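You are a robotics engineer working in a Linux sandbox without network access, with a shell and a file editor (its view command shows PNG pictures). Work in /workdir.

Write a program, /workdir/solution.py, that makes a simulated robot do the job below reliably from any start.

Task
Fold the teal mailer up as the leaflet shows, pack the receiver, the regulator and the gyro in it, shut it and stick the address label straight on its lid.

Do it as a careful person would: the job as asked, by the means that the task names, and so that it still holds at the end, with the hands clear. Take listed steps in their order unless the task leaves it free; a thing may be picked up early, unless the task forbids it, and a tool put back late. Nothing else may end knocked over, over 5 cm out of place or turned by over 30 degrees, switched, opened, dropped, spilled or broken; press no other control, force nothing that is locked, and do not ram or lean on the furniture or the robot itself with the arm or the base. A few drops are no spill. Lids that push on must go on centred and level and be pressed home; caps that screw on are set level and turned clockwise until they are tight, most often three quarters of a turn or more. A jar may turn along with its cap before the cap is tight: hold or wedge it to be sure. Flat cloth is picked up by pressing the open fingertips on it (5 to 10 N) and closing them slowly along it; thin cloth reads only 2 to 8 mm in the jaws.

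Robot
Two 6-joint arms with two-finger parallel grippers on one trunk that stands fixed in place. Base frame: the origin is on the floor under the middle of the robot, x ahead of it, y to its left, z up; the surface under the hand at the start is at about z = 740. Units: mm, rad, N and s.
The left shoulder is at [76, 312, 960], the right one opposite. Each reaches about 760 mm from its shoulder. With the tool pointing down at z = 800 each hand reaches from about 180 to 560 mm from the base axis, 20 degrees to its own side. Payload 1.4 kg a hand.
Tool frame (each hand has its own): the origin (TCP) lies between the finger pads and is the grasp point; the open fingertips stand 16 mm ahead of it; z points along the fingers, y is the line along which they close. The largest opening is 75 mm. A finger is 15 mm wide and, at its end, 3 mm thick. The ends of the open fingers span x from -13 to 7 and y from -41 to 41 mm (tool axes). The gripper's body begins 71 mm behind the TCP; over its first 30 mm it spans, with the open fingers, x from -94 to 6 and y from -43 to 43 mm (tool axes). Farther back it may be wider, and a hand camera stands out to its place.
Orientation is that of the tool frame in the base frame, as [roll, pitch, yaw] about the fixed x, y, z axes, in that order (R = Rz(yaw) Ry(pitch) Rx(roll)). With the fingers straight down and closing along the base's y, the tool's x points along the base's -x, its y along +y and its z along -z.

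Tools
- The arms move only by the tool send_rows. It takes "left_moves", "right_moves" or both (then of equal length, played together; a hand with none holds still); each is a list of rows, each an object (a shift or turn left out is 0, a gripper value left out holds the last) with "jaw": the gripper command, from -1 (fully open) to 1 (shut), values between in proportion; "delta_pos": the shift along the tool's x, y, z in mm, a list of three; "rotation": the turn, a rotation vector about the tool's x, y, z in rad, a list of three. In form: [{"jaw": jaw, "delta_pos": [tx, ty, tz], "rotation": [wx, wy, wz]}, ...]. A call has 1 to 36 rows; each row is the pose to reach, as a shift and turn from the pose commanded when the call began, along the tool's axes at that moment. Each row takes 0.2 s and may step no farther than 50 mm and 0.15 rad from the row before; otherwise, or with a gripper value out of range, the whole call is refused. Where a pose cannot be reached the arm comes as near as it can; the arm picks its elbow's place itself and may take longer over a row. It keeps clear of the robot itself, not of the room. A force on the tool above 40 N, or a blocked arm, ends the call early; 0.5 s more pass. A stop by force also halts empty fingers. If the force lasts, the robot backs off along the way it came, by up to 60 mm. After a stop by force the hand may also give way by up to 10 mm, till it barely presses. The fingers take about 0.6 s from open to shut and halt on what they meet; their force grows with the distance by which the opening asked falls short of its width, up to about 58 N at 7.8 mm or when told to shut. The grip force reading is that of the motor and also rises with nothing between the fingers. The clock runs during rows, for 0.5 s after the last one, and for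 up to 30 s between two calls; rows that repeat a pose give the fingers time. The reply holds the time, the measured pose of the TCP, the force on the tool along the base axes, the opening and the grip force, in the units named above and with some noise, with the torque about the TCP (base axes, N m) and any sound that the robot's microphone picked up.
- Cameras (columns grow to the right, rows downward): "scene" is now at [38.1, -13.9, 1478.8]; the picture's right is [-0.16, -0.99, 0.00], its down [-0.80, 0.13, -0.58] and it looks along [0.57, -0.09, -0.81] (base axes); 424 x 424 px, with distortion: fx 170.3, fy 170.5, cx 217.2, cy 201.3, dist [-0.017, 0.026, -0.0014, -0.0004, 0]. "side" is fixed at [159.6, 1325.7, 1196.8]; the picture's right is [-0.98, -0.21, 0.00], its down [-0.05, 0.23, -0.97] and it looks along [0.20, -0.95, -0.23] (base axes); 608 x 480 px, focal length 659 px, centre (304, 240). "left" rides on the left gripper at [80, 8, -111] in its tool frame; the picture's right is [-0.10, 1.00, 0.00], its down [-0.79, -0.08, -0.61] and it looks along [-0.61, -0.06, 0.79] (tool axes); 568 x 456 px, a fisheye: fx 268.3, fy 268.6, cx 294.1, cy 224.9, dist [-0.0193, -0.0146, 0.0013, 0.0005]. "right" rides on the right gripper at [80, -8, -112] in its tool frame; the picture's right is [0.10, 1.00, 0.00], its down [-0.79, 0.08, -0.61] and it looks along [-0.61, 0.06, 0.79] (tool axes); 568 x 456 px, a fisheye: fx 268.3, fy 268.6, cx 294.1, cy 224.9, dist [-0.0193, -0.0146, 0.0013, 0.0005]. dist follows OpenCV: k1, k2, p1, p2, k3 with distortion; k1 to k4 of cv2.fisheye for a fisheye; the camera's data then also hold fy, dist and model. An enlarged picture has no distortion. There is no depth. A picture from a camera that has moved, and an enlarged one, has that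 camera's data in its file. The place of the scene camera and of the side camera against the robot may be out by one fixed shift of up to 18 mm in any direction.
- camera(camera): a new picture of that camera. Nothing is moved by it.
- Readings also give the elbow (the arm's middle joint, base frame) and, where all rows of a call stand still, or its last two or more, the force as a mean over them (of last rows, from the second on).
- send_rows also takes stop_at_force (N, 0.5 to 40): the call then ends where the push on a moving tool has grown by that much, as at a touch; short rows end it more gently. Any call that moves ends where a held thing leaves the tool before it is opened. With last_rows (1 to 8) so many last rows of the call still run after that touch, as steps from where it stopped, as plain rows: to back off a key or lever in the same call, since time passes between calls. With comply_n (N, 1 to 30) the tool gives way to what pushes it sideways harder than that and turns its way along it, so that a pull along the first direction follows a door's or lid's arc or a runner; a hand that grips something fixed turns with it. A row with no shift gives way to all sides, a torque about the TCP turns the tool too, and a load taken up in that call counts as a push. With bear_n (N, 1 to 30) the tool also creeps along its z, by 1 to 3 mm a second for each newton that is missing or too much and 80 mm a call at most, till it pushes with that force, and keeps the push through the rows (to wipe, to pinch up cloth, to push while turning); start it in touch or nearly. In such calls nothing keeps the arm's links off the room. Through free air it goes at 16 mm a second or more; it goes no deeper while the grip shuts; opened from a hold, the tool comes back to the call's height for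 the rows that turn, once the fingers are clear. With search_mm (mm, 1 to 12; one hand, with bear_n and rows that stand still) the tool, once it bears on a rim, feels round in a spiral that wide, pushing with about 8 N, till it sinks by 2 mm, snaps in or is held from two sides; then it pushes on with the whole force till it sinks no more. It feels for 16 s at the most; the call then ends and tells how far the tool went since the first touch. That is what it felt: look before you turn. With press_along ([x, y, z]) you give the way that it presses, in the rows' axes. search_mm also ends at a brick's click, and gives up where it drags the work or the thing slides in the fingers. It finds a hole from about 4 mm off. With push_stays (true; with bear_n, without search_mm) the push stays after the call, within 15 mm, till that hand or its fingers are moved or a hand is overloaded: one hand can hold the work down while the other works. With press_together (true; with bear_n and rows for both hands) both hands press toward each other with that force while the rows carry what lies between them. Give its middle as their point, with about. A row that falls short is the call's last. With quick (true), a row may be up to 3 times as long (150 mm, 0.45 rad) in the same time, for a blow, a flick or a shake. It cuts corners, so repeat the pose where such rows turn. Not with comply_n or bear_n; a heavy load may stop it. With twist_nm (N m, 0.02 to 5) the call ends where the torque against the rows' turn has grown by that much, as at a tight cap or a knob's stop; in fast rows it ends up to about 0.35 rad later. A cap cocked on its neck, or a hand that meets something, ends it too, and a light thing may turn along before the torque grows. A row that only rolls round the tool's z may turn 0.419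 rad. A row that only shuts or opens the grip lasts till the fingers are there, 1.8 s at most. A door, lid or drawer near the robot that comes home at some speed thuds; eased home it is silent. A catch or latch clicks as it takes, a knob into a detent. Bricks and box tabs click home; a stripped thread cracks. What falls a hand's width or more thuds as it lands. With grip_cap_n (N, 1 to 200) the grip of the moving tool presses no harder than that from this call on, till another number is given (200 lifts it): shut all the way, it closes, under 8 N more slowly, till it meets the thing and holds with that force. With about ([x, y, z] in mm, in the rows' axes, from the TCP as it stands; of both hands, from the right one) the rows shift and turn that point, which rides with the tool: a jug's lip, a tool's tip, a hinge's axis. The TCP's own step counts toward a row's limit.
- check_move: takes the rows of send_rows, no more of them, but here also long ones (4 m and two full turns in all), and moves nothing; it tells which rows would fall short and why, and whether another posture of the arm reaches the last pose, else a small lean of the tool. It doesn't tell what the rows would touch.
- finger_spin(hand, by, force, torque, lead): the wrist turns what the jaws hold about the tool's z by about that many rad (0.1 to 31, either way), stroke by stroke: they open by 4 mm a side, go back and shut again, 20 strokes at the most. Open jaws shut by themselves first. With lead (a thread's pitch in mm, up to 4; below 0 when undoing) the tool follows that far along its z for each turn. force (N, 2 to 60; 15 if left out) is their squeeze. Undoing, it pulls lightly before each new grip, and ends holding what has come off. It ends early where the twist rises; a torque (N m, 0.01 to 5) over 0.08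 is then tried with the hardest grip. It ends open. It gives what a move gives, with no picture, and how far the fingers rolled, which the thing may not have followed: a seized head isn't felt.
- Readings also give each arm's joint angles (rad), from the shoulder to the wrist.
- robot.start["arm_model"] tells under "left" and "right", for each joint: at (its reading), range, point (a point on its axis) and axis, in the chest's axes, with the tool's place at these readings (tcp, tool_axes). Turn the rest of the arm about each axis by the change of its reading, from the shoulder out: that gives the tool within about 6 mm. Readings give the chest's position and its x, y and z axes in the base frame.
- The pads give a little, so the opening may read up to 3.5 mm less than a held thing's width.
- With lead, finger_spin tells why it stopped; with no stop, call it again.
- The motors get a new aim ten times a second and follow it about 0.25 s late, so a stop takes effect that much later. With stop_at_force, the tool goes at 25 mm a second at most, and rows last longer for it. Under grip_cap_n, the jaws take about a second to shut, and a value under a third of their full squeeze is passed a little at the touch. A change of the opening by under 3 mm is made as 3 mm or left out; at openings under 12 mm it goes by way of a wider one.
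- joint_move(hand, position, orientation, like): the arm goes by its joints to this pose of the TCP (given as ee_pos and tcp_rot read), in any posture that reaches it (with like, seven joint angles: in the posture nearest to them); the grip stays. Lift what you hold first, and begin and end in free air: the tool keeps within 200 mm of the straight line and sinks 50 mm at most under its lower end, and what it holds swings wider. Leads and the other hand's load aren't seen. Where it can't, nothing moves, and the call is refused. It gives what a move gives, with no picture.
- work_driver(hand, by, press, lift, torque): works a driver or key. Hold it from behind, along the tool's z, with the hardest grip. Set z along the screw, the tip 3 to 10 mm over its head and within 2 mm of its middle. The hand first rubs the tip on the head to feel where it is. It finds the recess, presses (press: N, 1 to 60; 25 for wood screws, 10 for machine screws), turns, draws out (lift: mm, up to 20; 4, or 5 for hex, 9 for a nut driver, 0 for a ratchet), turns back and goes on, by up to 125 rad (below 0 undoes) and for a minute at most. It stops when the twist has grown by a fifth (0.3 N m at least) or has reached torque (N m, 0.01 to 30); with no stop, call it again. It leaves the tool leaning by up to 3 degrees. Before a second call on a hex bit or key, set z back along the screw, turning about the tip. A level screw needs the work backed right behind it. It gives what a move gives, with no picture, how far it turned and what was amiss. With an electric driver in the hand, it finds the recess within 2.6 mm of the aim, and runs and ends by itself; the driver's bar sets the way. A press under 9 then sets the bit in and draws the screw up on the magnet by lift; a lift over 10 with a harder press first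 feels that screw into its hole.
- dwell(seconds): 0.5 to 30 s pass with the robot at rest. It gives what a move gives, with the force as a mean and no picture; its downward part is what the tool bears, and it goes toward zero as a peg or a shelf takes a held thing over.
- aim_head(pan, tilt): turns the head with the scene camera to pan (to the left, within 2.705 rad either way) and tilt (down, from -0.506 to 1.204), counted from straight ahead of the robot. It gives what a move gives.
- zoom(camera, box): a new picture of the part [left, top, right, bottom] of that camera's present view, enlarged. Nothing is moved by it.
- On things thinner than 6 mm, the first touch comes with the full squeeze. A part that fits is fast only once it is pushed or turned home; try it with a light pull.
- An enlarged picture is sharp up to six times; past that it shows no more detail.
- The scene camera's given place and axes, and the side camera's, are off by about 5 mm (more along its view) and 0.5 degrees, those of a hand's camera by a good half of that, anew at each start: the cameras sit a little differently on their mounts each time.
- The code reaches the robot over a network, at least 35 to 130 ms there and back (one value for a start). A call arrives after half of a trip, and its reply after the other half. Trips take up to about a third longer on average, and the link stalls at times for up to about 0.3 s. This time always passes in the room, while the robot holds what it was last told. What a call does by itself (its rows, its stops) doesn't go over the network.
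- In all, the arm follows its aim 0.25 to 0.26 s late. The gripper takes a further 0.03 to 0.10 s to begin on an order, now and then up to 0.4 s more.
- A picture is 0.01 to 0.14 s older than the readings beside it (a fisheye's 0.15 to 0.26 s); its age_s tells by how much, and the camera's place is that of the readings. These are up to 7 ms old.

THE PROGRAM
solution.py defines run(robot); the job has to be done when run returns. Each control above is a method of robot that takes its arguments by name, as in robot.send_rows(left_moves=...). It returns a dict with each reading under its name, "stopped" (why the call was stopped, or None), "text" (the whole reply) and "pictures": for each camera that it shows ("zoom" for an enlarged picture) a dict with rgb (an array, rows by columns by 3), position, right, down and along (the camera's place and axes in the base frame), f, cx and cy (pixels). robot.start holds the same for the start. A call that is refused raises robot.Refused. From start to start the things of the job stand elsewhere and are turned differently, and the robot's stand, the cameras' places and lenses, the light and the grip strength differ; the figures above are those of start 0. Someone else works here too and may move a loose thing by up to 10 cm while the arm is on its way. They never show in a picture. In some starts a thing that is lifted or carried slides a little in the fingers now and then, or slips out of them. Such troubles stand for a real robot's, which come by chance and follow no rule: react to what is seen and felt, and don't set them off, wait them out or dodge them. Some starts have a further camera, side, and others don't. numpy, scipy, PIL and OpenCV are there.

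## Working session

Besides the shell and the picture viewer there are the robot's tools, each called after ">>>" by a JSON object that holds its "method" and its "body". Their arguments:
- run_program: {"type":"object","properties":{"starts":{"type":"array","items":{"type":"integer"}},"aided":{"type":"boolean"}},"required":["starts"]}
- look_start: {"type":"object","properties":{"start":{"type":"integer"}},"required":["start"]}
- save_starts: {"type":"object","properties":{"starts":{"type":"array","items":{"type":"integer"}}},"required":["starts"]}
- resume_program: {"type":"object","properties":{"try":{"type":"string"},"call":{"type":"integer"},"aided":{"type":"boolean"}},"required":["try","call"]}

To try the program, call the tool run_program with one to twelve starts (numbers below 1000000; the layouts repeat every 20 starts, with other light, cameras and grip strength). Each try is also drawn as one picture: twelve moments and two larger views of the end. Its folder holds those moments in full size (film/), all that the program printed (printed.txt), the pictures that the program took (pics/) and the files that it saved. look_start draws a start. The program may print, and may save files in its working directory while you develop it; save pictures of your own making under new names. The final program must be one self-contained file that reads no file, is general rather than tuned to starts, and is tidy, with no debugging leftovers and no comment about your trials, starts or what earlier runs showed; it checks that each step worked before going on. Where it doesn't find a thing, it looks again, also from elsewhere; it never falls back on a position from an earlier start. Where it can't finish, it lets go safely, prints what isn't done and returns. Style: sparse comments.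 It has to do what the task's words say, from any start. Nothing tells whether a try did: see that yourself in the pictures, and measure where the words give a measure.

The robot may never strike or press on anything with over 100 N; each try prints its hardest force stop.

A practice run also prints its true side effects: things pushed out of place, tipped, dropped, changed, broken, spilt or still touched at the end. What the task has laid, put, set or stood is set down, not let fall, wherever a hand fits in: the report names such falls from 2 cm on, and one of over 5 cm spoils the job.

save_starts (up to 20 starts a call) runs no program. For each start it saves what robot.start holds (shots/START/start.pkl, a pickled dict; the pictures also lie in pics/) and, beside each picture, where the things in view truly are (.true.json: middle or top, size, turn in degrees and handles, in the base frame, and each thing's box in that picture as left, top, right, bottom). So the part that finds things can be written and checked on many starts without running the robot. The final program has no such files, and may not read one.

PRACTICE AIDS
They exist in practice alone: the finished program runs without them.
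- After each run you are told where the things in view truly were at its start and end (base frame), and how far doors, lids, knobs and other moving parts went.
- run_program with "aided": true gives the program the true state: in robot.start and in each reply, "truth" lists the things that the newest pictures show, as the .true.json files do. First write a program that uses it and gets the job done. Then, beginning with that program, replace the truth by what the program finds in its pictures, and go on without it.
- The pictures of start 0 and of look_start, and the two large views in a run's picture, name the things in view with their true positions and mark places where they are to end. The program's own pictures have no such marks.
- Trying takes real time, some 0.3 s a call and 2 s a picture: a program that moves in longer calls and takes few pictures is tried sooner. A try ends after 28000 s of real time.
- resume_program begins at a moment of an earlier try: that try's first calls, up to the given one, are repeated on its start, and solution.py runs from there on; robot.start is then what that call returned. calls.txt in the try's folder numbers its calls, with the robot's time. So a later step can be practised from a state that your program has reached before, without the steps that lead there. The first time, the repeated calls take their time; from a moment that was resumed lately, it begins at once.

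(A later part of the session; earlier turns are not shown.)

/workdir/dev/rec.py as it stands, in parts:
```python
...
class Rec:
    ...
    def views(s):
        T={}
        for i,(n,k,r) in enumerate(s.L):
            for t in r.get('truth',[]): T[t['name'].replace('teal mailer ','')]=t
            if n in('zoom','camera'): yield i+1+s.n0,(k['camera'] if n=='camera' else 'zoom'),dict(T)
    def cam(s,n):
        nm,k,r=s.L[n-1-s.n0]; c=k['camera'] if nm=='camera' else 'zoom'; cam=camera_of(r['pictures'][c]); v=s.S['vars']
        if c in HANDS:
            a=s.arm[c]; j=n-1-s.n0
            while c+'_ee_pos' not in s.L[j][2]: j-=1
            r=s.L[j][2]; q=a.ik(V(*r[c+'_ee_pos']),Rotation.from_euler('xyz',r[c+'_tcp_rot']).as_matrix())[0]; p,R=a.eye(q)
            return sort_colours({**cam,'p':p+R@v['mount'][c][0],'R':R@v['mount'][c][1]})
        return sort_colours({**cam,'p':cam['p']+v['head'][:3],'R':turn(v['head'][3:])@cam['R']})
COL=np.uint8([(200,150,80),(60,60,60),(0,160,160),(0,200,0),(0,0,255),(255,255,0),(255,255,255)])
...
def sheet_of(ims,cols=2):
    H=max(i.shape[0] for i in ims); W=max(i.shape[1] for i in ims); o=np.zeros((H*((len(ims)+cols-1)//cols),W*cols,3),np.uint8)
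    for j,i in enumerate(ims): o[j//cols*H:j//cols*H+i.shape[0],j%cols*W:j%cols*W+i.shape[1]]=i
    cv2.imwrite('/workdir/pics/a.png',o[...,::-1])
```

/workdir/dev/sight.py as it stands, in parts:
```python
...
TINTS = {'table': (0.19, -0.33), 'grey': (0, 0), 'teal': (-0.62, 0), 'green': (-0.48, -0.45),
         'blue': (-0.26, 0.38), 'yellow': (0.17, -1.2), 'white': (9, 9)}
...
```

```bash
cd /workdir; f() { sed -E 's/ (Lfe|Rfe|Lbe|Rbe|Lo|Ro)=(89|90)//g; s/ [LR][ti]=(8[5-9]|9[0-5])//g'; }; W=400 ./sh 83 0 5 8 | f | cut -c1-170; echo; W=400 ./sh 83 17 5 8 | f | cut -c1-170
```

```text
  spot green [544.2 287.5 743.3] 18.0 0.81 57 0.9
  spot yellow [518.4 358.1 743.4] 27.1 0.83 51 0.86
  spot blue [569.8 216.6 743.8] 24.1 0.8 54 1.0
  spot green [550.1 290.2 737.8] 16.7 0.75 57 0.98
[182] ('grip', 31)  l 295,152,5 d 2,-1,-3 F -1,0,3 w34 box -3,-8,1 1 B=89
  locate False [ 0.2 -0. ] 0.0 {} 234 0.97
[188] down  l 0,-3,6 d 0,2,1 F 0,0,5 w34 box -3,-8,1 1 F=89 B=89
  spot green [393.7  -7.4 743. ] 0.4 0.73 48 0.77
  spot yellow [523.  362.1 739.2] 26.4 0.79 46 0.87
[199] ('grip', 31)  l 369,126,5 d 0,-2,-1 F 0,-1,2 w29 box -3,-8,1 1
  locate False [0. 0.] -0.0 {} 245 0.96
[205] down  l -49,-2,8 d 1,1,-1 F 0,-1,6 w29 box -3,-8,1 1 F=89 B=89
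  spot yellow [393.7 -56.5 742.7] -0.7 0.71 39 0.65
  spot blue [576.5 217.  738.8] 23.8 0.68 49 0.98
[216] ('grip', 31)  l 223,179,6 d 1,-2,-3 F 0,0,2 w31 box -4,-8,1 1 B=89
  locate False [0.4 0.9] 0.0 {} 223 0.97
[222] down  l 47,-3,7 d 1,2,0 F 0,-1,9 w31 box -3,-9,1 1 F=89 B=89
  spot blue [392.8  39.2 742.7] -0.4 0.67 42 0.98
  locate False [ 0.6 -1.2] -0.0 {} 233 0.97
clock 494.9
[230] holds  r 390,-176,212 d 0,1,-2 F 0,0,0 l -57,-59,34 d 1,1,4 F 0,-1,18 w2 box -2,-10,3 -0 t2 F=89 B=90
[232] pinch  r 113,57,120 d 1,4,3 F 1,-2,1 w2 box -2,-10,3 1 t1 F=89
[234] over  r 70,29,121 d 1,3,3 F 3,-1,-2 w2 box -2,-9,3 1 t1 Rw=112 F=89 L=-3
[235] free  r 119,-4,168 d 3,-1,-5 F -1,2,0 w30 box -2,-9,4 1 t2 F=90 Rw=62 B=89
[237] swept  r 54,42,127 d 2,5,-1 F 2,1,-1 w34 box -2,-9,3 1 t1 Rw=134 F=88 L=-2
[239] over  r 49,55,125 d -1,2,1 F 2,0,2 w7 box -2,-8,2 1 Rw=172 F=88
[240] free  r 158,30,151 d 2,0,-1 F 0,0,-1 w60 box -2,-8,2 1 t1 F=88 Rw=98 B=90
[241] wing  r 158,30,151 d 2,0,-1 F 0,0,-1 w60 box -2,-8,2 1 t1 F=88 Rw=98 B=90
  locate False [-1.2 -0.3] 0.0 {} 246 0.96
[247] holds  l 230,-39,169 d 1,1,1 F 0,-1,0 r -58,-60,35 d 2,1,3 F 2,0,17 w2 box -4,-10,3 1 t2 F=89 Rw=98 B=90
[249] pinch  l 112,56,116 d 2,5,7 F 1,-1,0 w2 box -4,-10,3 1 t2 F=89
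[251] over  l 71,29,119 d 0,3,5 F 3,-2,0 w2 box -3,-9,3 1 t2 Lw=112 F=89 L=-3
[252] free  l 119,-5,166 d 3,0,-4 F -1,0,0 w30 box -3,-9,4 1 t3 F=90 Lw=62 Rw=98 B=89
[254] swept  l 53,41,122 d 3,6,4 F 0,-3,0 w34 box -3,-9,3 1 t1 Lw=135 F=88 L=-2
[256] over  l 47,55,122 d 1,2,4 F 2,0,0 w7 box -3,-9,2 1 Lw=172 F=88
[257] free  l 158,29,147 d 2,1,3 F 0,1,-1 w60 box -3,-9,2 1 t1 F=88 Lw=98 Rw=98 B=90
[258] wing  l 158,29,147 d 2,1,3 F 0,1,-1 w60 box -3,-9,2 1 t1 F=88 Lw=98 Rw=98 B=90
[260] pinch  l 55,69,202 d 3,2,3 F 1,0,0 w2 box -3,-9,2 1 t1 F=88 Lw=98 L=-6 Rw=98
[262] over  l 56,75,169 d 2,2,-3 F 2,-2,2 w2 box -3,-8,1 1 Lw=98 F=87 T=101 L=-16
[263] free  l 121,16,213 d 0,0,-3 F -2,2,-1 w24 box -2,-8,2 1 t1 F=88 Lw=98 Rw=98 B=89 T=57
  locate False [ 1.  -1.2] -0.2 {'tuck': 44} 166 0.92
[267] located  r 228,-40,170 d 1,0,0 F 0,-1,-1 box -3,-10,1 1 Rw=98 Lw=98
clock 617.6
[269] start  r -12,63,198 d 2,1,-1 F -1,1,1 w51 l -28,63,46 d -2,1,3 F 0,3,0 box -3,-10,1 1 T=57 B=89 L=-3 Lw=98 Rw=98
[270] ((7, 108, 3), array([ 0. ,  1.6, -3.4]))  r -12,43,174 d 2,-13,-10 F 1,1,7 w38 l -28,58,45 d -2,7,4 F -1,1,0 box -3,-14,1 1 B=91 T=58 L=13 Lw=98 Rw=98
[271] ((50, 108), array([ 0. ,  1.4, -3.8]))  r -5,-33,107 d -5,6,9 F -2,2,1 w35 l -29,55,46 d -1,10,3 F 1,3,-2 box 0,-24,1 2 L=70 B=91 T=56 Lw=98 F=89 Rw=97
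[272] ((62, 108), array([ 0. ,  2.2, -3.4]))  r -4,-35,91 d -6,1,6 F 0,0,2 w35 l -28,49,46 d -2,16,3 F 0,-1,0 box 0,-24,1 2 L=80 B=91 T=56 F=89 Lw=98 Rw=97
[273] ((72, 107), array([ 0. ,  2.7, -3. ]))  r -7,-34,85 d -3,-4,-4 F 0,0,4 w35 l -27,47,46 d -3,17,3 F 0,1,1 box 0,-24,1 2 L=85 B=91 T=53 F=90 Lw=98 Rw=97
[274] rolled  r -8,-59,82 d -2,10,6 F 0,-1,2 w35 box 0,-47,1 2 L=84 T=53 B=91 F=90 Lw=98 Rw=97
[275] opened  r -8,-66,78 d -2,8,5 F 1,-1,0 w50 box 1,-56,1 -0 L=84 T=52 F=90 B=91 Lw=98 Rw=97
[276] down  r -8,-67,72 d -2,2,-6 F 3,1,10 w60 box 1,-59,1 -0 L=87 F=91 T=41 B=91 Lw=98 Rw=97
[277] 8  r -7,-68,72 d -3,2,-5 F 4,0,13 w59 box 1,-59,1 -0 L=87 F=91 T=39 B=91 Lw=98 Rw=97
[278] 12  r -7,-68,71 d -3,2,-4 F 2,0,16 w59 box 1,-59,1 -0 L=87 F=91 T=37 B=91 Lw=98 Rw=97
[280] free  r -4,-64,133 d 4,4,-3 F 1,-1,-1 w60 box 0,-59,1 -0 T=45 L=54 Rw=97 Lw=98 F=91 B=91
  locate False [-42.   -2.9] -0.6 {'lid': 91} 94 0.39
  locate True [4.4 1. ] -0.5 {'lid': 95} 256 1.0
[284] located  r 222,12,174 d 5,1,-4 F 0,2,0 box -3,-7,1 0 Rw=97 Lw=98
clock 647.4
  spot white [ 359.5 -436.1  814.9] -110.0 0.93 105 0.94
label ((0.0), 1, 30, 35, 0)
  spot white [ 355.5 -439.9  813.3] -110.0 0.85 98 0.93
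[292] label  r 13,-18,9 d 2,-3,-9 F 1,-1,4 box -395,-161,-74 20 Rw=97
[297] over  r 19,-15,113 d 0,1,-1 F 1,1,2 l -149,31,148 d -1,-1,2 F 0,-1,1 box -33,-10,1 -3 Rw=97 L=59 T=46 Lw=98
   label [ 37.6   9.  117. ] 3.0 27 [846.0, 869.0]
[299] laid  r 18,-20,84 d 1,-2,-10 F 1,2,3 l -149,31,148 d -1,-1,2 F -1,-1,0 box -33,-10,1 -3 Rw=97 L=76 T=46 F=91
   label [36.8  4.9 92. ] 3.0 32 [819.0, 846.0]
[306] stuck  r 227,-41,175 d 3,1,-5 F -1,0,-1 l -16,24,85 d -2,-2,0 F 0,1,0 box -33,-14,1 -3 L=57 B=91 Rw=97 Lw=98 T=46 F=91
   label [48.3 14.5 91. ] 26.0 32 [804.0, 860.0]
[311] dabbed  r 227,-40,176 d 3,0,-6 F -1,0,-1 l -149,1,150 d -1,-1,0 F 0,0,-1 box -32,-61,1 -13 Lw=98 L=54 T=46 B=91 F=91
   label [48.3 17.3 93. ] 26.0 35 [804.0, 864.0]
clock 723.9

  spot green [566.  239.4 743. ] 96.3 0.78 56 1.0
  spot yellow [492. 226. 744.] 110.0 0.4 0 0.0
  spot yellow [639.9 251.1 743.8] 105.2 0.77 49 0.77
  spot blue [491.7 227.6 743. ] 102.9 0.78 56 1.0
  spot green [484.  225.4 743. ] 70.0 0.27 0 0.0
  spot green [566.3 239.4 742.9] 96.2 0.81 54 1.0
  spot green [482.3 227.4 742.9] 50.0 0.27 0 0.0
  spot green [566.2 239.5 742.9] 96.2 0.79 54 1.0
  spot green [482.2 225.5 742.9] 50.0 0.27 0 0.0
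  spot green [566.2 239.5 742.9] 96.2 0.79 52 1.0
  spot green [482.2 225.5 742.9] 50.0 0.28 0 0.0
  spot green [566.3 239.5 742.9] 96.2 0.8 54 1.0
  spot green [482.3 225.5 742.9] 60.0 0.28 0 0.0
  spot green [566.4 239.4 742.9] 96.2 0.8 56 1.0
<run_path>.Stuck: the receiver is not in the mailer
```

View /workdir/runs/083_start0/film.png

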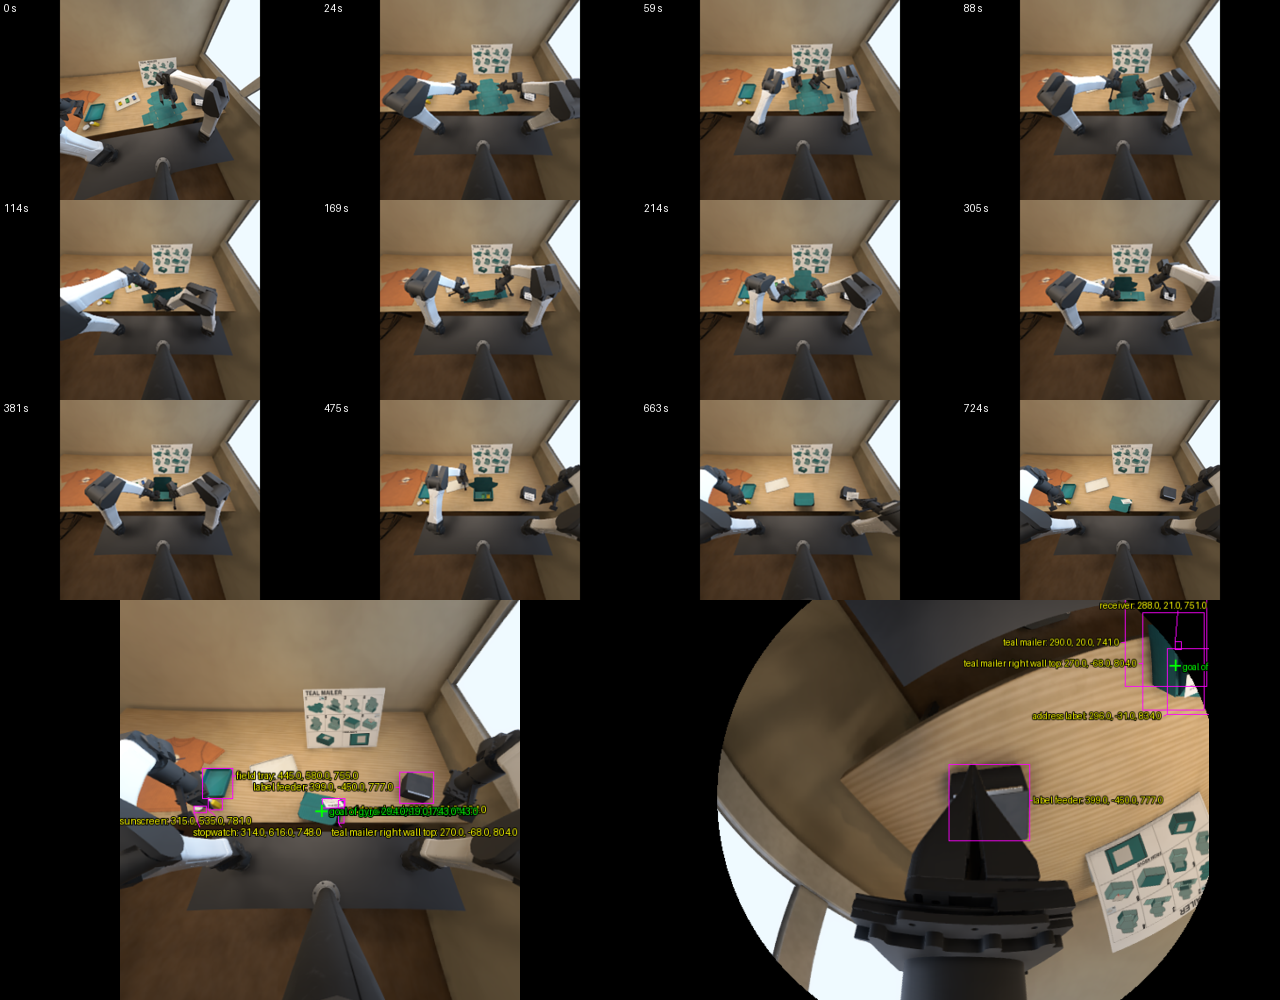

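```bash
cd /workdir; cat > f <<'E'
#!/bin/bash
W=400 ./sh "$@" | sed -E 's/ (Lfe|Rfe|Lbe|Rbe|Lo|Ro)=(89|90)//g; s/ [LR][ti]=(8[5-9]|9[0-5])//g; s/ [LR]w=9[6-9]//g' | cut -c1-${W:-170}
E
chmod +x f; ./f 83 4 5 5 | grep -v spot; ./f 83 4 6 8 | tail -n +17; echo; ./f 83 15 5 5;  ./f 83 15 6 8 | tail -n +17; ls runs/083_start17/pics | grep left.png | tail -5; ./mont runs/083_start17 2 568 $(ls runs/083_start17/pics | grep left.png | tail -1 | cut -c1-3)
```

```text
[182] ('grip', 31)  l 389,-30,1 d 0,-1,-2 F -1,-1,3 w34 box 1,1,1 -0
  locate False [ 0.4 -0. ] -0.2 {} 197 0.9
[188] down  l 0,-1,8 d 0,0,-1 F 3,-2,4 w34 box 1,1,1 -0 F=89 B=89
[199] ('grip', 31)  l 465,-20,1 d 0,-2,-2 F -1,1,4 w30 box 1,1,1 -0
  locate False [-0.2  0.2] 0.1 {} 237 0.9
[205] down  l -49,-4,10 d 1,3,-3 F -2,0,6 w30 box 1,1,1 -0 F=89 B=89
[216] ('grip', 24)  l 312,-38,2 d 2,-1,-1 F 0,-1,2 w31 box 0,1,1 -0
  locate False [0.4 0.6] -0.0 {} 179 0.92
[222] down  l 48,-1,10 d 0,0,-3 F 2,-2,6 w31 box 0,1,1 -0 F=89 B=89
  locate False [-0.5 -0.5] 0.2 {} 244 0.9
clock 487.7
[259] over  l 49,56,125 d -1,1,1 F 2,-2,0 w7 box 1,2,2 -0 Lw=172 F=88
[260] free  l 160,30,151 d 0,0,-1 F -1,2,0 w60 box 1,2,2 -0 t1 F=88 B=90
[261] wing  l 160,30,151 d 0,0,-1 F -1,2,0 w60 box 1,2,2 -0 t1 F=88 B=90
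[263] pinch  l 58,71,208 d 0,0,-3 F 0,-1,0 w2 box 1,2,2 -0 F=88 L=-5
[265] over  l 57,73,169 d 1,4,-3 F 2,-2,2 w2 box 2,3,1 -1 F=88 T=102 L=-17
[266] free  l 121,17,216 d 0,-1,-7 F -1,2,-1 w24 box 2,3,2 -1 t1 F=88 B=89 T=57
  locate False [ 8.2 -1.2] -0.5 {'tuck': 47} 179 0.92
[270] located  r 229,-46,168 d 0,0,2 F 0,-2,-1 box 0,-6,1 0
clock 614.3
[272] start  r -10,64,197 d 0,0,0 F -1,0,1 w51 l -29,65,49 d -1,-1,0 F 0,2,0 box 0,-6,1 0 T=57 B=89 L=-5
[273] ((7, 108, 3), array([ 0. ,  1.6, -3.4]))  r -11,44,176 d 1,-14,-12 F 2,1,8 w38 l -30,57,49 d 0,8,0 F 0,4,0 box 0,-8,1 0 T=58 B=91 L=11
[274] ((50, 108), array([ 0. ,  1.4, -3.8]))  r -5,-24,114 d -5,-3,3 F 0,1,2 w35 l -29,57,49 d -1,7,0 F 0,3,0 box 4,-45,1 -1 L=51 B=91 T=56
[275] ((62, 108), array([ 0. ,  2.2, -3.4]))  r -6,-35,92 d -4,0,6 F 0,-1,5 w35 l -29,52,50 d -1,12,-1 F 0,-1,0 box 4,-45,1 -1 L=76 B=91 T=56 F=90
[276] ((72, 107), array([ 0. ,  2.7, -3. ]))  r -7,-36,83 d -3,-2,-2 F 1,-1,5 w35 l -28,49,50 d -2,15,-1 F -1,2,0 box 3,-44,1 -1 L=86 B=91 F=90 T=52
[277] rolled  r -6,-62,78 d -4,13,10 F 0,1,2 w35 box 5,-70,1 -1 L=85 B=91 F=90 T=52
[278] opened  r -5,-69,75 d -5,11,8 F -1,1,2 w50 box 6,-85,1 -2 L=84 B=91 F=90 T=51
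[279] down  r -5,-71,72 d -5,5,-5 F 3,1,15 w60 box 6,-87,1 -2 L=87 B=91 F=91 T=43
[280] 8  r -5,-71,71 d -5,6,-4 F 3,3,14 w60 box 6,-87,1 -2 L=87 B=91 F=91 T=43
[281] 12  r -4,-72,70 d -6,6,-4 F 3,2,18 w59 box 5,-87,1 -2 L=87 B=91 F=91 T=42
[283] free  r -1,-67,129 d 1,7,1 F -2,1,-2 w60 box 4,-89,1 -2 L=54 T=46 B=91 F=91
  locate False [-51.8  -4.6] -1.8 {'lid': 91} 58 0.24
  locate True [8.7 0.9] 0.8 {'lid': 93} 212 0.99
[287] located  r 221,53,171 d 3,7,-1 F 0,2,0 box 1,2,1 0
clock 643.0
  spot white [ 327.4 -465.8  816.2] -94.1 0.92 100 0.93
label ((0.0), 1, 30, 35, 0)
  spot white [ 324.7 -470.   816.8] -94.2 0.85 98 0.92
[295] label  r 12,-19,10 d 3,-2,-10 F 1,-2,0 box -458,-63,-75 2
[300] over  r 18,-16,107 d 1,2,5 F 1,1,2 l -149,32,151 d -1,-2,-1 F -1,-1,0 box 0,1,1 -1 L=64 T=46 F=91 B=91
   label [  6.3  -5.7 120. ] 7.0 53 [840.0, 881.0]
[301]  ! right hand out of reach, approached as far as the arm can: row 12 (row 12: the arm would meet the robot's body; short by 4.0 mm and 0.0 rad)
[302] laid  r 17,-18,84 d 0,0,0 F 0,1,2 l -149,32,151 d -1,-2,-1 F 0,-1,0 box 0,1,1 -1 L=78 T=46 F=91 B=91
   label [ 5.3 -4.7 98. ] 6.0 53 [818.0, 859.0]
[306]  ! right hand out of reach, approached as far as the arm can: row 3 (row 3: the arm would meet the robot's body; short by 4.0 mm and 0.0 rad)
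[308]  ! right hand out of reach, approached as far as the arm can: row 6 (row 6: the arm would meet the robot's body; short by 4.0 mm and 0.052 rad)
[309] stuck  r 67,8,87 d 0,0,0 F -1,0,1 l -17,24,87 d -1,-2,-2 F -1,0,-1 box 10,8,1 4 L=83 B=91
   label [40.6 16.6 86. ] 17.0 26 [807.0, 847.0]
[314] dabbed  r 69,7,84 d -2,1,3 F -1,-1,2 l -151,2,151 d 1,-2,-1 F -1,0,1 box 10,8,1 4 L=87 F=91 T=45 B=91
   label [41.5 14.6 84. ] 18.0 25 [806.0, 844.0]
clock 712.3

  spot green [353.5 418.5 743.5] 95.2 0.49 40 1.0
  spot green [353.9 417.4 743.3] 95.2 0.75 63 0.98
  spot yellow [427.8 429.7 743.5] 105.6 0.66 38 0.9
  spot blue [428. 428. 744.] 130.0 0.2 0 0.0
  spot blue [279.4 406.3 743.4] 102.7 0.73 60 1.0
  spot green [352.8 423.2 737.8] 95.2 0.69 62 0.97
[183] ('grip', 31)  l 413,-29,2 d -1,0,-1 F 1,0,1 w34 box 0,4,1 1
  locate False [-0.1 -0.1] -0.0 {} 214 0.87
[189] down  l 1,-2,5 d -1,1,2 F 0,-1,4 w34 box 0,4,1 1 F=89 B=89
  spot green [379.1  12.5 742.9] -0.3 0.64 50 0.88
  spot yellow [426.8 435.9 737.9] 104.3 0.73 50 0.89
[200] ('grip', 31)  l 425,43,3 d -1,1,-1 F -1,0,2 w30 box 0,4,1 1
  locate False [-0.1 -0. ] 0.0 {} 231 0.88
[206] down  l -48,-2,7 d 0,1,0 F 1,-2,6 w30 box 0,4,1 1 F=89 B=89
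  spot yellow [376.4 -36.2 742.8] 0.2 0.67 40 0.93
  spot blue [353.2 450.5 735.9] 101.6 0.72 51 1.0
  spot blue [349.8 446.1 738.4] 102.8 0.62 53 1.0
[222] ('grip', 31)  l 436,-34,3 d -1,2,0 F 0,-1,2 w32 box -1,4,1 1
  locate False [0.4 0.4] -0.2 {} 216 0.88
[228] down  l 48,-2,7 d 0,1,0 F 0,-1,4 w32 box 0,4,1 1 F=89 B=89
  spot blue [376.6  59.7 742.5] 0.2 0.63 44 0.8
  locate False [ 0.2 -0.8] 0.1 {} 231 0.87
clock 512.5
[264] wing  l 160,32,152 d 0,-2,-2 F 0,0,-1 w60 box 1,5,2 0 t1 F=88 B=90
[266] pinch  l 59,69,205 d -1,2,1 F 0,-3,0 w2 box 1,5,2 0 t1 F=88 L=-4
[268] over  l 57,75,170 d 1,2,-3 F 1,-2,3 w2 box 2,6,1 -1 F=88 T=102 L=-16
[269] free  l 121,17,213 d 0,-1,-4 F -1,1,0 w24 box 2,6,2 -1 t1 F=88 B=89 T=57
  locate False [ 6.2 -1.7] -0.9 {'tuck': 48} 182 0.94
[273] located  r 229,-44,170 d -1,1,0 F 0,-2,-1 box 1,-1,1 0
clock 635.2
[275] start  r -10,63,197 d 0,0,0 F 0,0,1 w51 l -30,65,49 d 0,-1,0 F -1,1,-1 box 1,-1,1 0 T=57 B=89 L=-4
[276] ((7, 108, 3), array([ 0. ,  1.6, -3.4]))  r -10,41,174 d 0,-11,-10 F 3,1,10 w38 l -30,57,48 d 0,8,1 F 0,1,-1 box 1,-2,1 0 T=58 B=91 L=14
[277] ((50, 108), array([ 0. ,  1.4, -3.8]))  r 2,-33,102 d -12,5,14 F 0,2,3 w35 l -30,55,48 d 0,9,1 F 1,-3,0 box 3,-83,1 -14 L=35 B=91 T=56
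[278] ((62, 108), array([ 0. ,  2.2, -3.4]))  r -7,-33,94 d -3,-1,3 F 1,2,3 w35 l -30,53,49 d 0,12,0 F 0,0,1 box -1,-87,1 -14 L=44 B=91 T=55
[279] ((72, 107), array([ 0. ,  2.7, -3. ]))  r -10,-33,87 d 0,-5,-7 F 1,0,3 w35 l -29,50,49 d -1,14,0 F 1,0,0 box -1,-87,1 -14 L=55 B=91 T=55
[280] rolled  r -13,-58,84 d 3,10,4 F 1,-1,2 w35 box -9,-122,1 -16 L=33 B=91 T=55
[281] opened  r -11,-67,78 d 1,9,5 F 0,0,1 w50 box -11,-140,1 -16 L=28 B=91 T=55
[282] down  r -10,-66,67 d 0,1,-1 F 1,2,5 w60 box -13,-148,1 -16 B=91 L=28
[283] 8  r -2,-72,54 d -8,7,13 F 1,0,3 w60 box -15,-155,1 -13 B=91 L=26
[284] 12  r 3,-73,49 d -13,8,18 F -1,3,5 w60 box -15,-155,1 -13 B=91 L=26
[286] free  r -8,-64,133 d 8,4,-3 F 0,-1,-1 w60 box -18,-159,1 -10 L=25 B=91 T=55
  locate False [0. 0.] 0.0 {'lid': 91} 0 0.0
  locate True [-6.9 -0.4] 5.4 {'lid': 94} 41 0.22
[290] located  r 224,-38,173 d 6,-1,-3 F 0,2,1 box -18,-159,1 -10
clock 664.1
  spot white [ 246.6 -331.9  815.1] -98.5 0.93 105 0.95
label ((1.0), -1, 60, 35, 0)
  spot white [ 240.6 -335.9  815.1] -90.0 0.55 0 0.0
[298] label  l 22,-22,16 d 6,1,-16 F 2,-1,3 box -354,-66,-74 -1 L=25 B=91 T=55
[303] over  l 24,-13,127 d 0,2,2 F -1,-2,0 r -142,30,154 d -8,0,-4 F -1,-2,0 box -18,-159,1 -10 L=25 B=91 T=55
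   label [-12.4 168.4 102. ] 7.0 44 [807.0, 878.0]
[305] laid  l 27,-30,78 d 4,8,-4 F 0,-1,3 r -142,30,154 d -8,0,-4 F 0,-2,0 box -19,-150,1 -14 B=91 L=40
   label [-17.6 140.9  55. ] 10.0 43 [762.0, 830.0]
[312] stuck  l 229,-41,170 d 1,1,0 F 0,0,-1 r -9,19,90 d -9,3,-5 F 0,0,-1 box -19,-151,1 -13 B=91 L=26 T=55
   label [-218.9   86.   141. ] -44.0 82 [838.0, 927.0]
[317] dabbed  l 228,-39,172 d 2,-1,-2 F 0,0,0 r -142,-1,154 d -8,1,-4 F 0,-1,-1 box -19,-151,1 -13 L=26 B=91
   label [-218.2   87.2  143. ] -42.0 82 [840.0, 929.0]
clock 742.8
226_left.png
233_left.png
241_left.png
248_left.png
256_left.png
(568, 456) 1
```

View /workdir/pics/a.png

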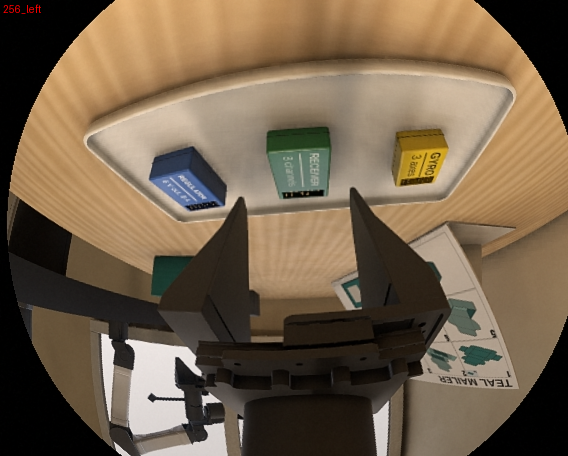

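```bash
cd /workdir/dev; cat > a9.py <<'E'
from rec import *
R=Rec('083_start17'); V_=list(R.views()); n=[v[0] for v in V_ if v[1]=='left'][-1]; cam=R.cam(n)
lv=np.log(cam['soft']+4); t=lv[...,::2]-lv[...,1:2]
for name,(x,y) in dict(green=(290,165),gside=(300,138),blue=(190,178),yellow=(415,158),tray=(350,120),table=(250,40),table2=(150,220),table3=(400,210)).items(): print(name,cam['soft'][y,x].round(),t[y,x].round(2).tolist(),cam['kinds'][y,x])
wood=(np.linalg.norm(t-TINTS['table'],axis=-1)<.16)&(lv[...,1]>4); print(wood.sum(),np.median(t[wood],0).tolist())
sheet_of([cam['rgb'],COL[cam['kinds']]])
E
python3 a9.py
```

```text
green [124. 144. 127.] [-0.15000000596046448, -0.11999999731779099] 6
gside [36. 59. 29.] [-0.44999998807907104, -0.6399999856948853] 3
blue [ 85. 107. 155.] [-0.2199999988079071, 0.36000001430511475] 4
yellow [166. 130.  28.] [0.23999999463558197, -1.440000057220459] 5
tray [145. 131. 112.] [0.10000000149011612, -0.15000000596046448] 6
table [176. 134.  89.] [0.27000001072883606, -0.38999998569488525] 0
table2 [193. 155. 115.] [0.2199999988079071, -0.28999999165534973] 0
table3 [176. 140.  97.] [0.2199999988079071, -0.3499999940395355] 0
108138 [0.22791767120361328, -0.3577265739440918]
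```

View /workdir/pics/a.png

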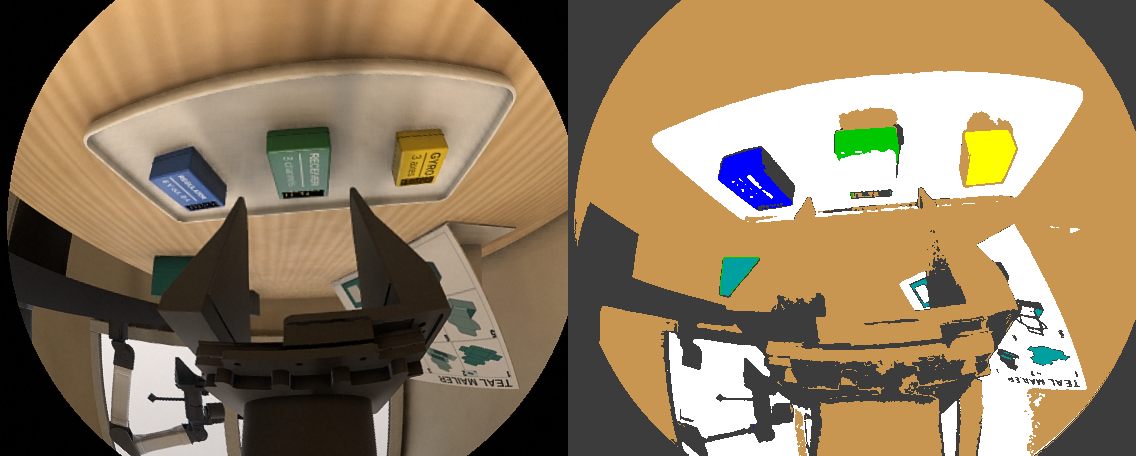

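```bash
cd /workdir; grep -l "opened" runs/*/printed.txt; for r in $(grep -l "opened" runs/*/printed.txt | tail -3); do echo $r; grep -v "^MARK" $r | sed -E 's/ (Lfe|Rfe|Lbe|Rbe|Lo|Ro)=(89|90)//g; s/ [LR][ti]=(8[5-9]|9[0-5])//g; s/ [LR]w=9[6-9]//g' | cut -c1-170 | tail -22; done; grep -n "def shut_lid" -A45 dev/steps_old.py | diff - <(grep -n "def shut_lid" -A45 dev/steps.py) | head -0; diff <(sed -n '/def shut_lid/,/def [a-z_]*(self/p' dev/steps_old.py) <(sed -n '/def shut_lid/,/def spot/p' dev/steps.py)
```

```text
runs/072_start18/printed.txt
runs/073_start18/printed.txt
runs/072_start18/printed.txt
[191] start  r -9,65,198 d -1,-1,-1 F 1,0,1 w50 l -29,65,50 d -1,0,-1 F 0,4,-1 box 0,-1,1 1 T=57 B=89 L=-3 F=89
[192] ((4, 66, 16), array([ 0. , -0.5, -1.4]))  r -8,41,188 d -2,1,3 F -1,4,2 w46 l -29,65,50 d -1,0,-1 F 0,2,0 box 0,-1,1 1 T=63 B=91 L=6 F=89
[193] ((7, 80, 12), array([ 0. , -0.1, -2.2]))  r -8,32,181 d -2,0,0 F 0,4,3 w46 l -29,65,50 d -1,0,-1 F 0,2,0 box 0,-1,1 1 T=73 B=91 L=10 F=89
[194] ((7, 95, 8), array([ 0. ,  0.6, -3. ]))  r -8,33,173 d -2,-2,-2 F 1,1,4 w46 l -29,63,51 d -1,2,-2 F 0,2,0 box 0,-1,1 1 T=86 B=91 L=11 F=89
[195] ((7, 110, 3), array([ 0. ,  1.7, -3.4]))  r -8,35,166 d -2,-5,-3 F 0,-3,5 w38 l -28,62,50 d -2,3,-1 F 0,2,0 box 0,-1,1 1 T=106 B=91 L=4 F=89
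[196] ((14, 110), array([ 0. ,  0.2, -3.7]))  r -10,18,157 d 0,-1,1 F 0,2,5 w35 l -29,66,52 d -1,-1,-3 F -1,0,0 box 0,-1,1 1 T=112 B=91 L=11 F=89
[197] ((26, 110), array([ 0. ,  1. , -3.5]))  r -9,5,150 d -1,-6,-4 F -1,2,4 w35 l -29,62,52 d -1,2,-3 F -1,-2,1 box 0,-1,1 1 T=113 B=91 L=19 Rt=82
[198] ((38, 110), array([ 0. ,  1.7, -3.3]))  r -9,-7,140 d -1,-8,-8 F -1,1,4 w35 l -28,62,50 d -2,3,-1 F 1,2,0 box 0,-1,1 1 T=114 B=91 L=29 Rt=82
[199] ((50, 110), array([ 0. ,  2.3, -2.8]))  r -9,-18,124 d -1,-8,-11 F 1,-1,5 w35 l -28,61,51 d -2,3,-2 F 0,1,0 box 0,-1,1 1 T=116 B=91 L=40 F=89
[200] ((58, 110), array([ 0. ,  2.7, -2.5]))  r -8,-26,106 d -2,-5,-5 F 0,-2,4 w36 l -28,61,50 d -2,3,-1 F 0,3,1 box 0,0,1 1 T=116 B=91 L=53 F=89 Rt=82
[201] ((67, 107), array([ 0.,  3., -2.]))  r -8,-29,93 d -2,-6,-6 F 1,-2,4 w39 l -27,61,49 d -3,3,0 F 0,2,0 box 0,0,1 1 T=115 L=60 B=91 F=89 Rt=82
[202] opened  r -14,-39,109 d 4,-19,-13 F 2,-1,4 w75 box -3,-12,1 1 T=66 B=91 L=39 F=89 Rt=82
[203] down  r -18,-28,96 d 8,-38,-33 F 6,-3,14 w75 box -6,-9,16 0 t15 T=65 B=91 L=61 F=90 Rt=82
[204] 8  r -17,-28,93 d 7,-38,-30 F 3,-1,14 w75 box -6,-9,18 0 t17 T=65 B=91 F=90 L=64
[205] 12  r -17,-26,89 d 7,-40,-27 F 1,0,17 w75 box -6,-8,21 0 t21 T=65 F=90 B=91 L=68
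[207] free  r 1,-59,129 d -1,-1,1 F -1,1,-1 w75 box 5,-38,1 1 T=64 L=35 F=90 Rt=82 B=91 Ri=98
[209] look  r 202,-41,159 d -2,1,1 F 0,-1,0 w75 box 16,-33,1 7 Rt=82 Ri=98 B=91
[211] look  r 202,-41,159 d -2,1,1 F -1,0,0 w75 box 16,-33,1 7 Rt=82 Ri=98 B=91
runs/073_start18/printed.txt
[191] start  r -9,65,198 d -1,-1,-1 F 1,0,1 w50 l -29,65,50 d -1,-1,-1 F 0,3,0 box 0,0,1 1 T=57 B=89 L=-3 F=89
[192] ((7, 108, 3), array([ 0. ,  1.6, -3.4]))  r -7,30,161 d -3,0,3 F 0,-1,4 w38 l -29,62,49 d -1,3,0 F -1,-1,0 box 0,-1,1 1 T=110 B=91 L=4 F=89
[193] ((50, 108), array([ 0. ,  1.4, -3.8]))  r -7,-32,113 d -3,5,3 F 0,-2,2 w32 l -28,62,50 d -2,3,-1 F -1,0,-1 box 1,-1,1 1 T=102 B=91 L=54 F=89
[194] ((62, 108), array([ 0. ,  2.2, -3.4]))  r -10,-34,102 d 0,-1,-5 F 2,-4,8 w33 l -28,63,49 d -2,1,0 F 0,3,-1 box -2,1,1 1 T=104 B=91 L=59 F=91
[195] ((72, 107), array([ 0. ,  2.7, -3. ]))  r -9,-37,76 d -1,0,5 F 0,-2,4 w36 l -28,62,50 d -2,2,-1 F 0,2,0 box -4,2,1 5 T=103 B=91 L=76 F=90
[196] rolled  r -7,-54,78 d -3,5,10 F 0,0,1 w36 box -2,-7,2 3 T=100 B=91 L=78 F=90 Rt=82
[197] opened  r -6,-60,73 d -4,3,10 F 1,-1,2 w50 box 0,-9,1 3 T=96 B=91 F=90 L=83 Rt=82
[198] down  r -7,-63,61 d -3,-2,6 F 0,1,8 w60 box 0,-8,1 3 F=89 T=88 B=91 L=92
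[199] 8  r -6,-64,60 d -4,-1,7 F 1,0,10 w60 box 0,-8,1 3 F=89 T=88 B=91 L=92
[200] 12  r -5,-65,58 d -5,-1,8 F 1,-1,13 w60 box 0,-8,1 3 F=89 T=88 B=91 L=92
[202] free  r -3,-58,128 d 3,-2,2 F 1,-2,-1 w60 box -1,-8,1 3 L=92 F=89 T=88 Rt=82
[204] look  r 200,-36,159 d 0,-4,1 F 0,0,-1 w60 box -1,-8,1 3 B=91 Rt=82 L=92
[206] look  r 199,-35,160 d 1,-5,0 F 0,0,1 w60 box -1,-8,1 3 B=91 Rt=82 L=92
22d21
<         self.mark()  #D
40a40,41
> 
>     def spot(self, cam, colour, shape, centre, reach, turns=range(0, 180, 10), rise=1):
```

```bash
cd /workdir && ls dev && wc -l dev/core.py dev/box.py dev/sight.py dev/poses.py dev/eyes.py dev/devlib.py dev/steps.py && cat mk && cat dev/e.py
```

```text
a1.py
a2.py
a3.py
a4.py
a5.py
a6.py
a7.py
a8.py
a9.py
box.py
c1.py
cal.py
core.py
d1.py
d2.py
d3.py
d4.py
devlib.py
dry.py
e.py
e1.py
e2.py
e3.py
e4.py
e5.py
e6.py
eyes.py
geo.py
lag.py
lay.py
lg.py
lib0.py
mkcal.py
o1.py
o2.py
opt.py
ortho.py
pnp.pkl
pnp.py
poses.py
rec.py
sight.py
steps.py
steps_082.py
steps_old.py
t1.py
t10.py
t11.py
t12.py
t13.py
t14.py
t15.py
t16.py
t17.py
t18.py
t19.py
t2.py
t20.py
t21.py
t22.py
t23.py
t3.py
t4.py
t5.py
t6.py
t7.py
t8.py
t9.py
v1.py
v2.py
v3.py
x.py
x1.py
  304 dev/core.py
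   51 dev/box.py
  121 dev/sight.py
   66 dev/poses.py
  183 dev/eyes.py
   38 dev/devlib.py
  636 dev/steps.py
 1399 total
#!/bin/bash
# mk exp.py [run call [start]]
cd /workdir; { cat dev/core.py dev/box.py dev/sight.py dev/poses.py dev/eyes.py; if [ -n "$2" ]; then echo "STATE = '$(base64 -w0 runs/$(printf %03d $2)_start${4:-*}/state$3.pkl)'"; else echo "STATE = None"; fi; cat dev/devlib.py dev/steps.py $1; } > solution.py; python3 -m py_compile solution.py
STAGES = range(0, 9)
def run(robot):
    import sys
    out, sys.stdout = sys.stdout, open('out.txt', 'w')
    b = Job(robot)
    try:
        for k in STAGES:
            print('STAGE', k); b.stage(k); print('clock', b.reply['clock']); b.mark()
    except Exception as e:
        import traceback; traceback.print_exc(file=sys.stdout); print(k, repr(e), file=out)
    b.save(); sys.stdout.close(); sys.stdout = out
```

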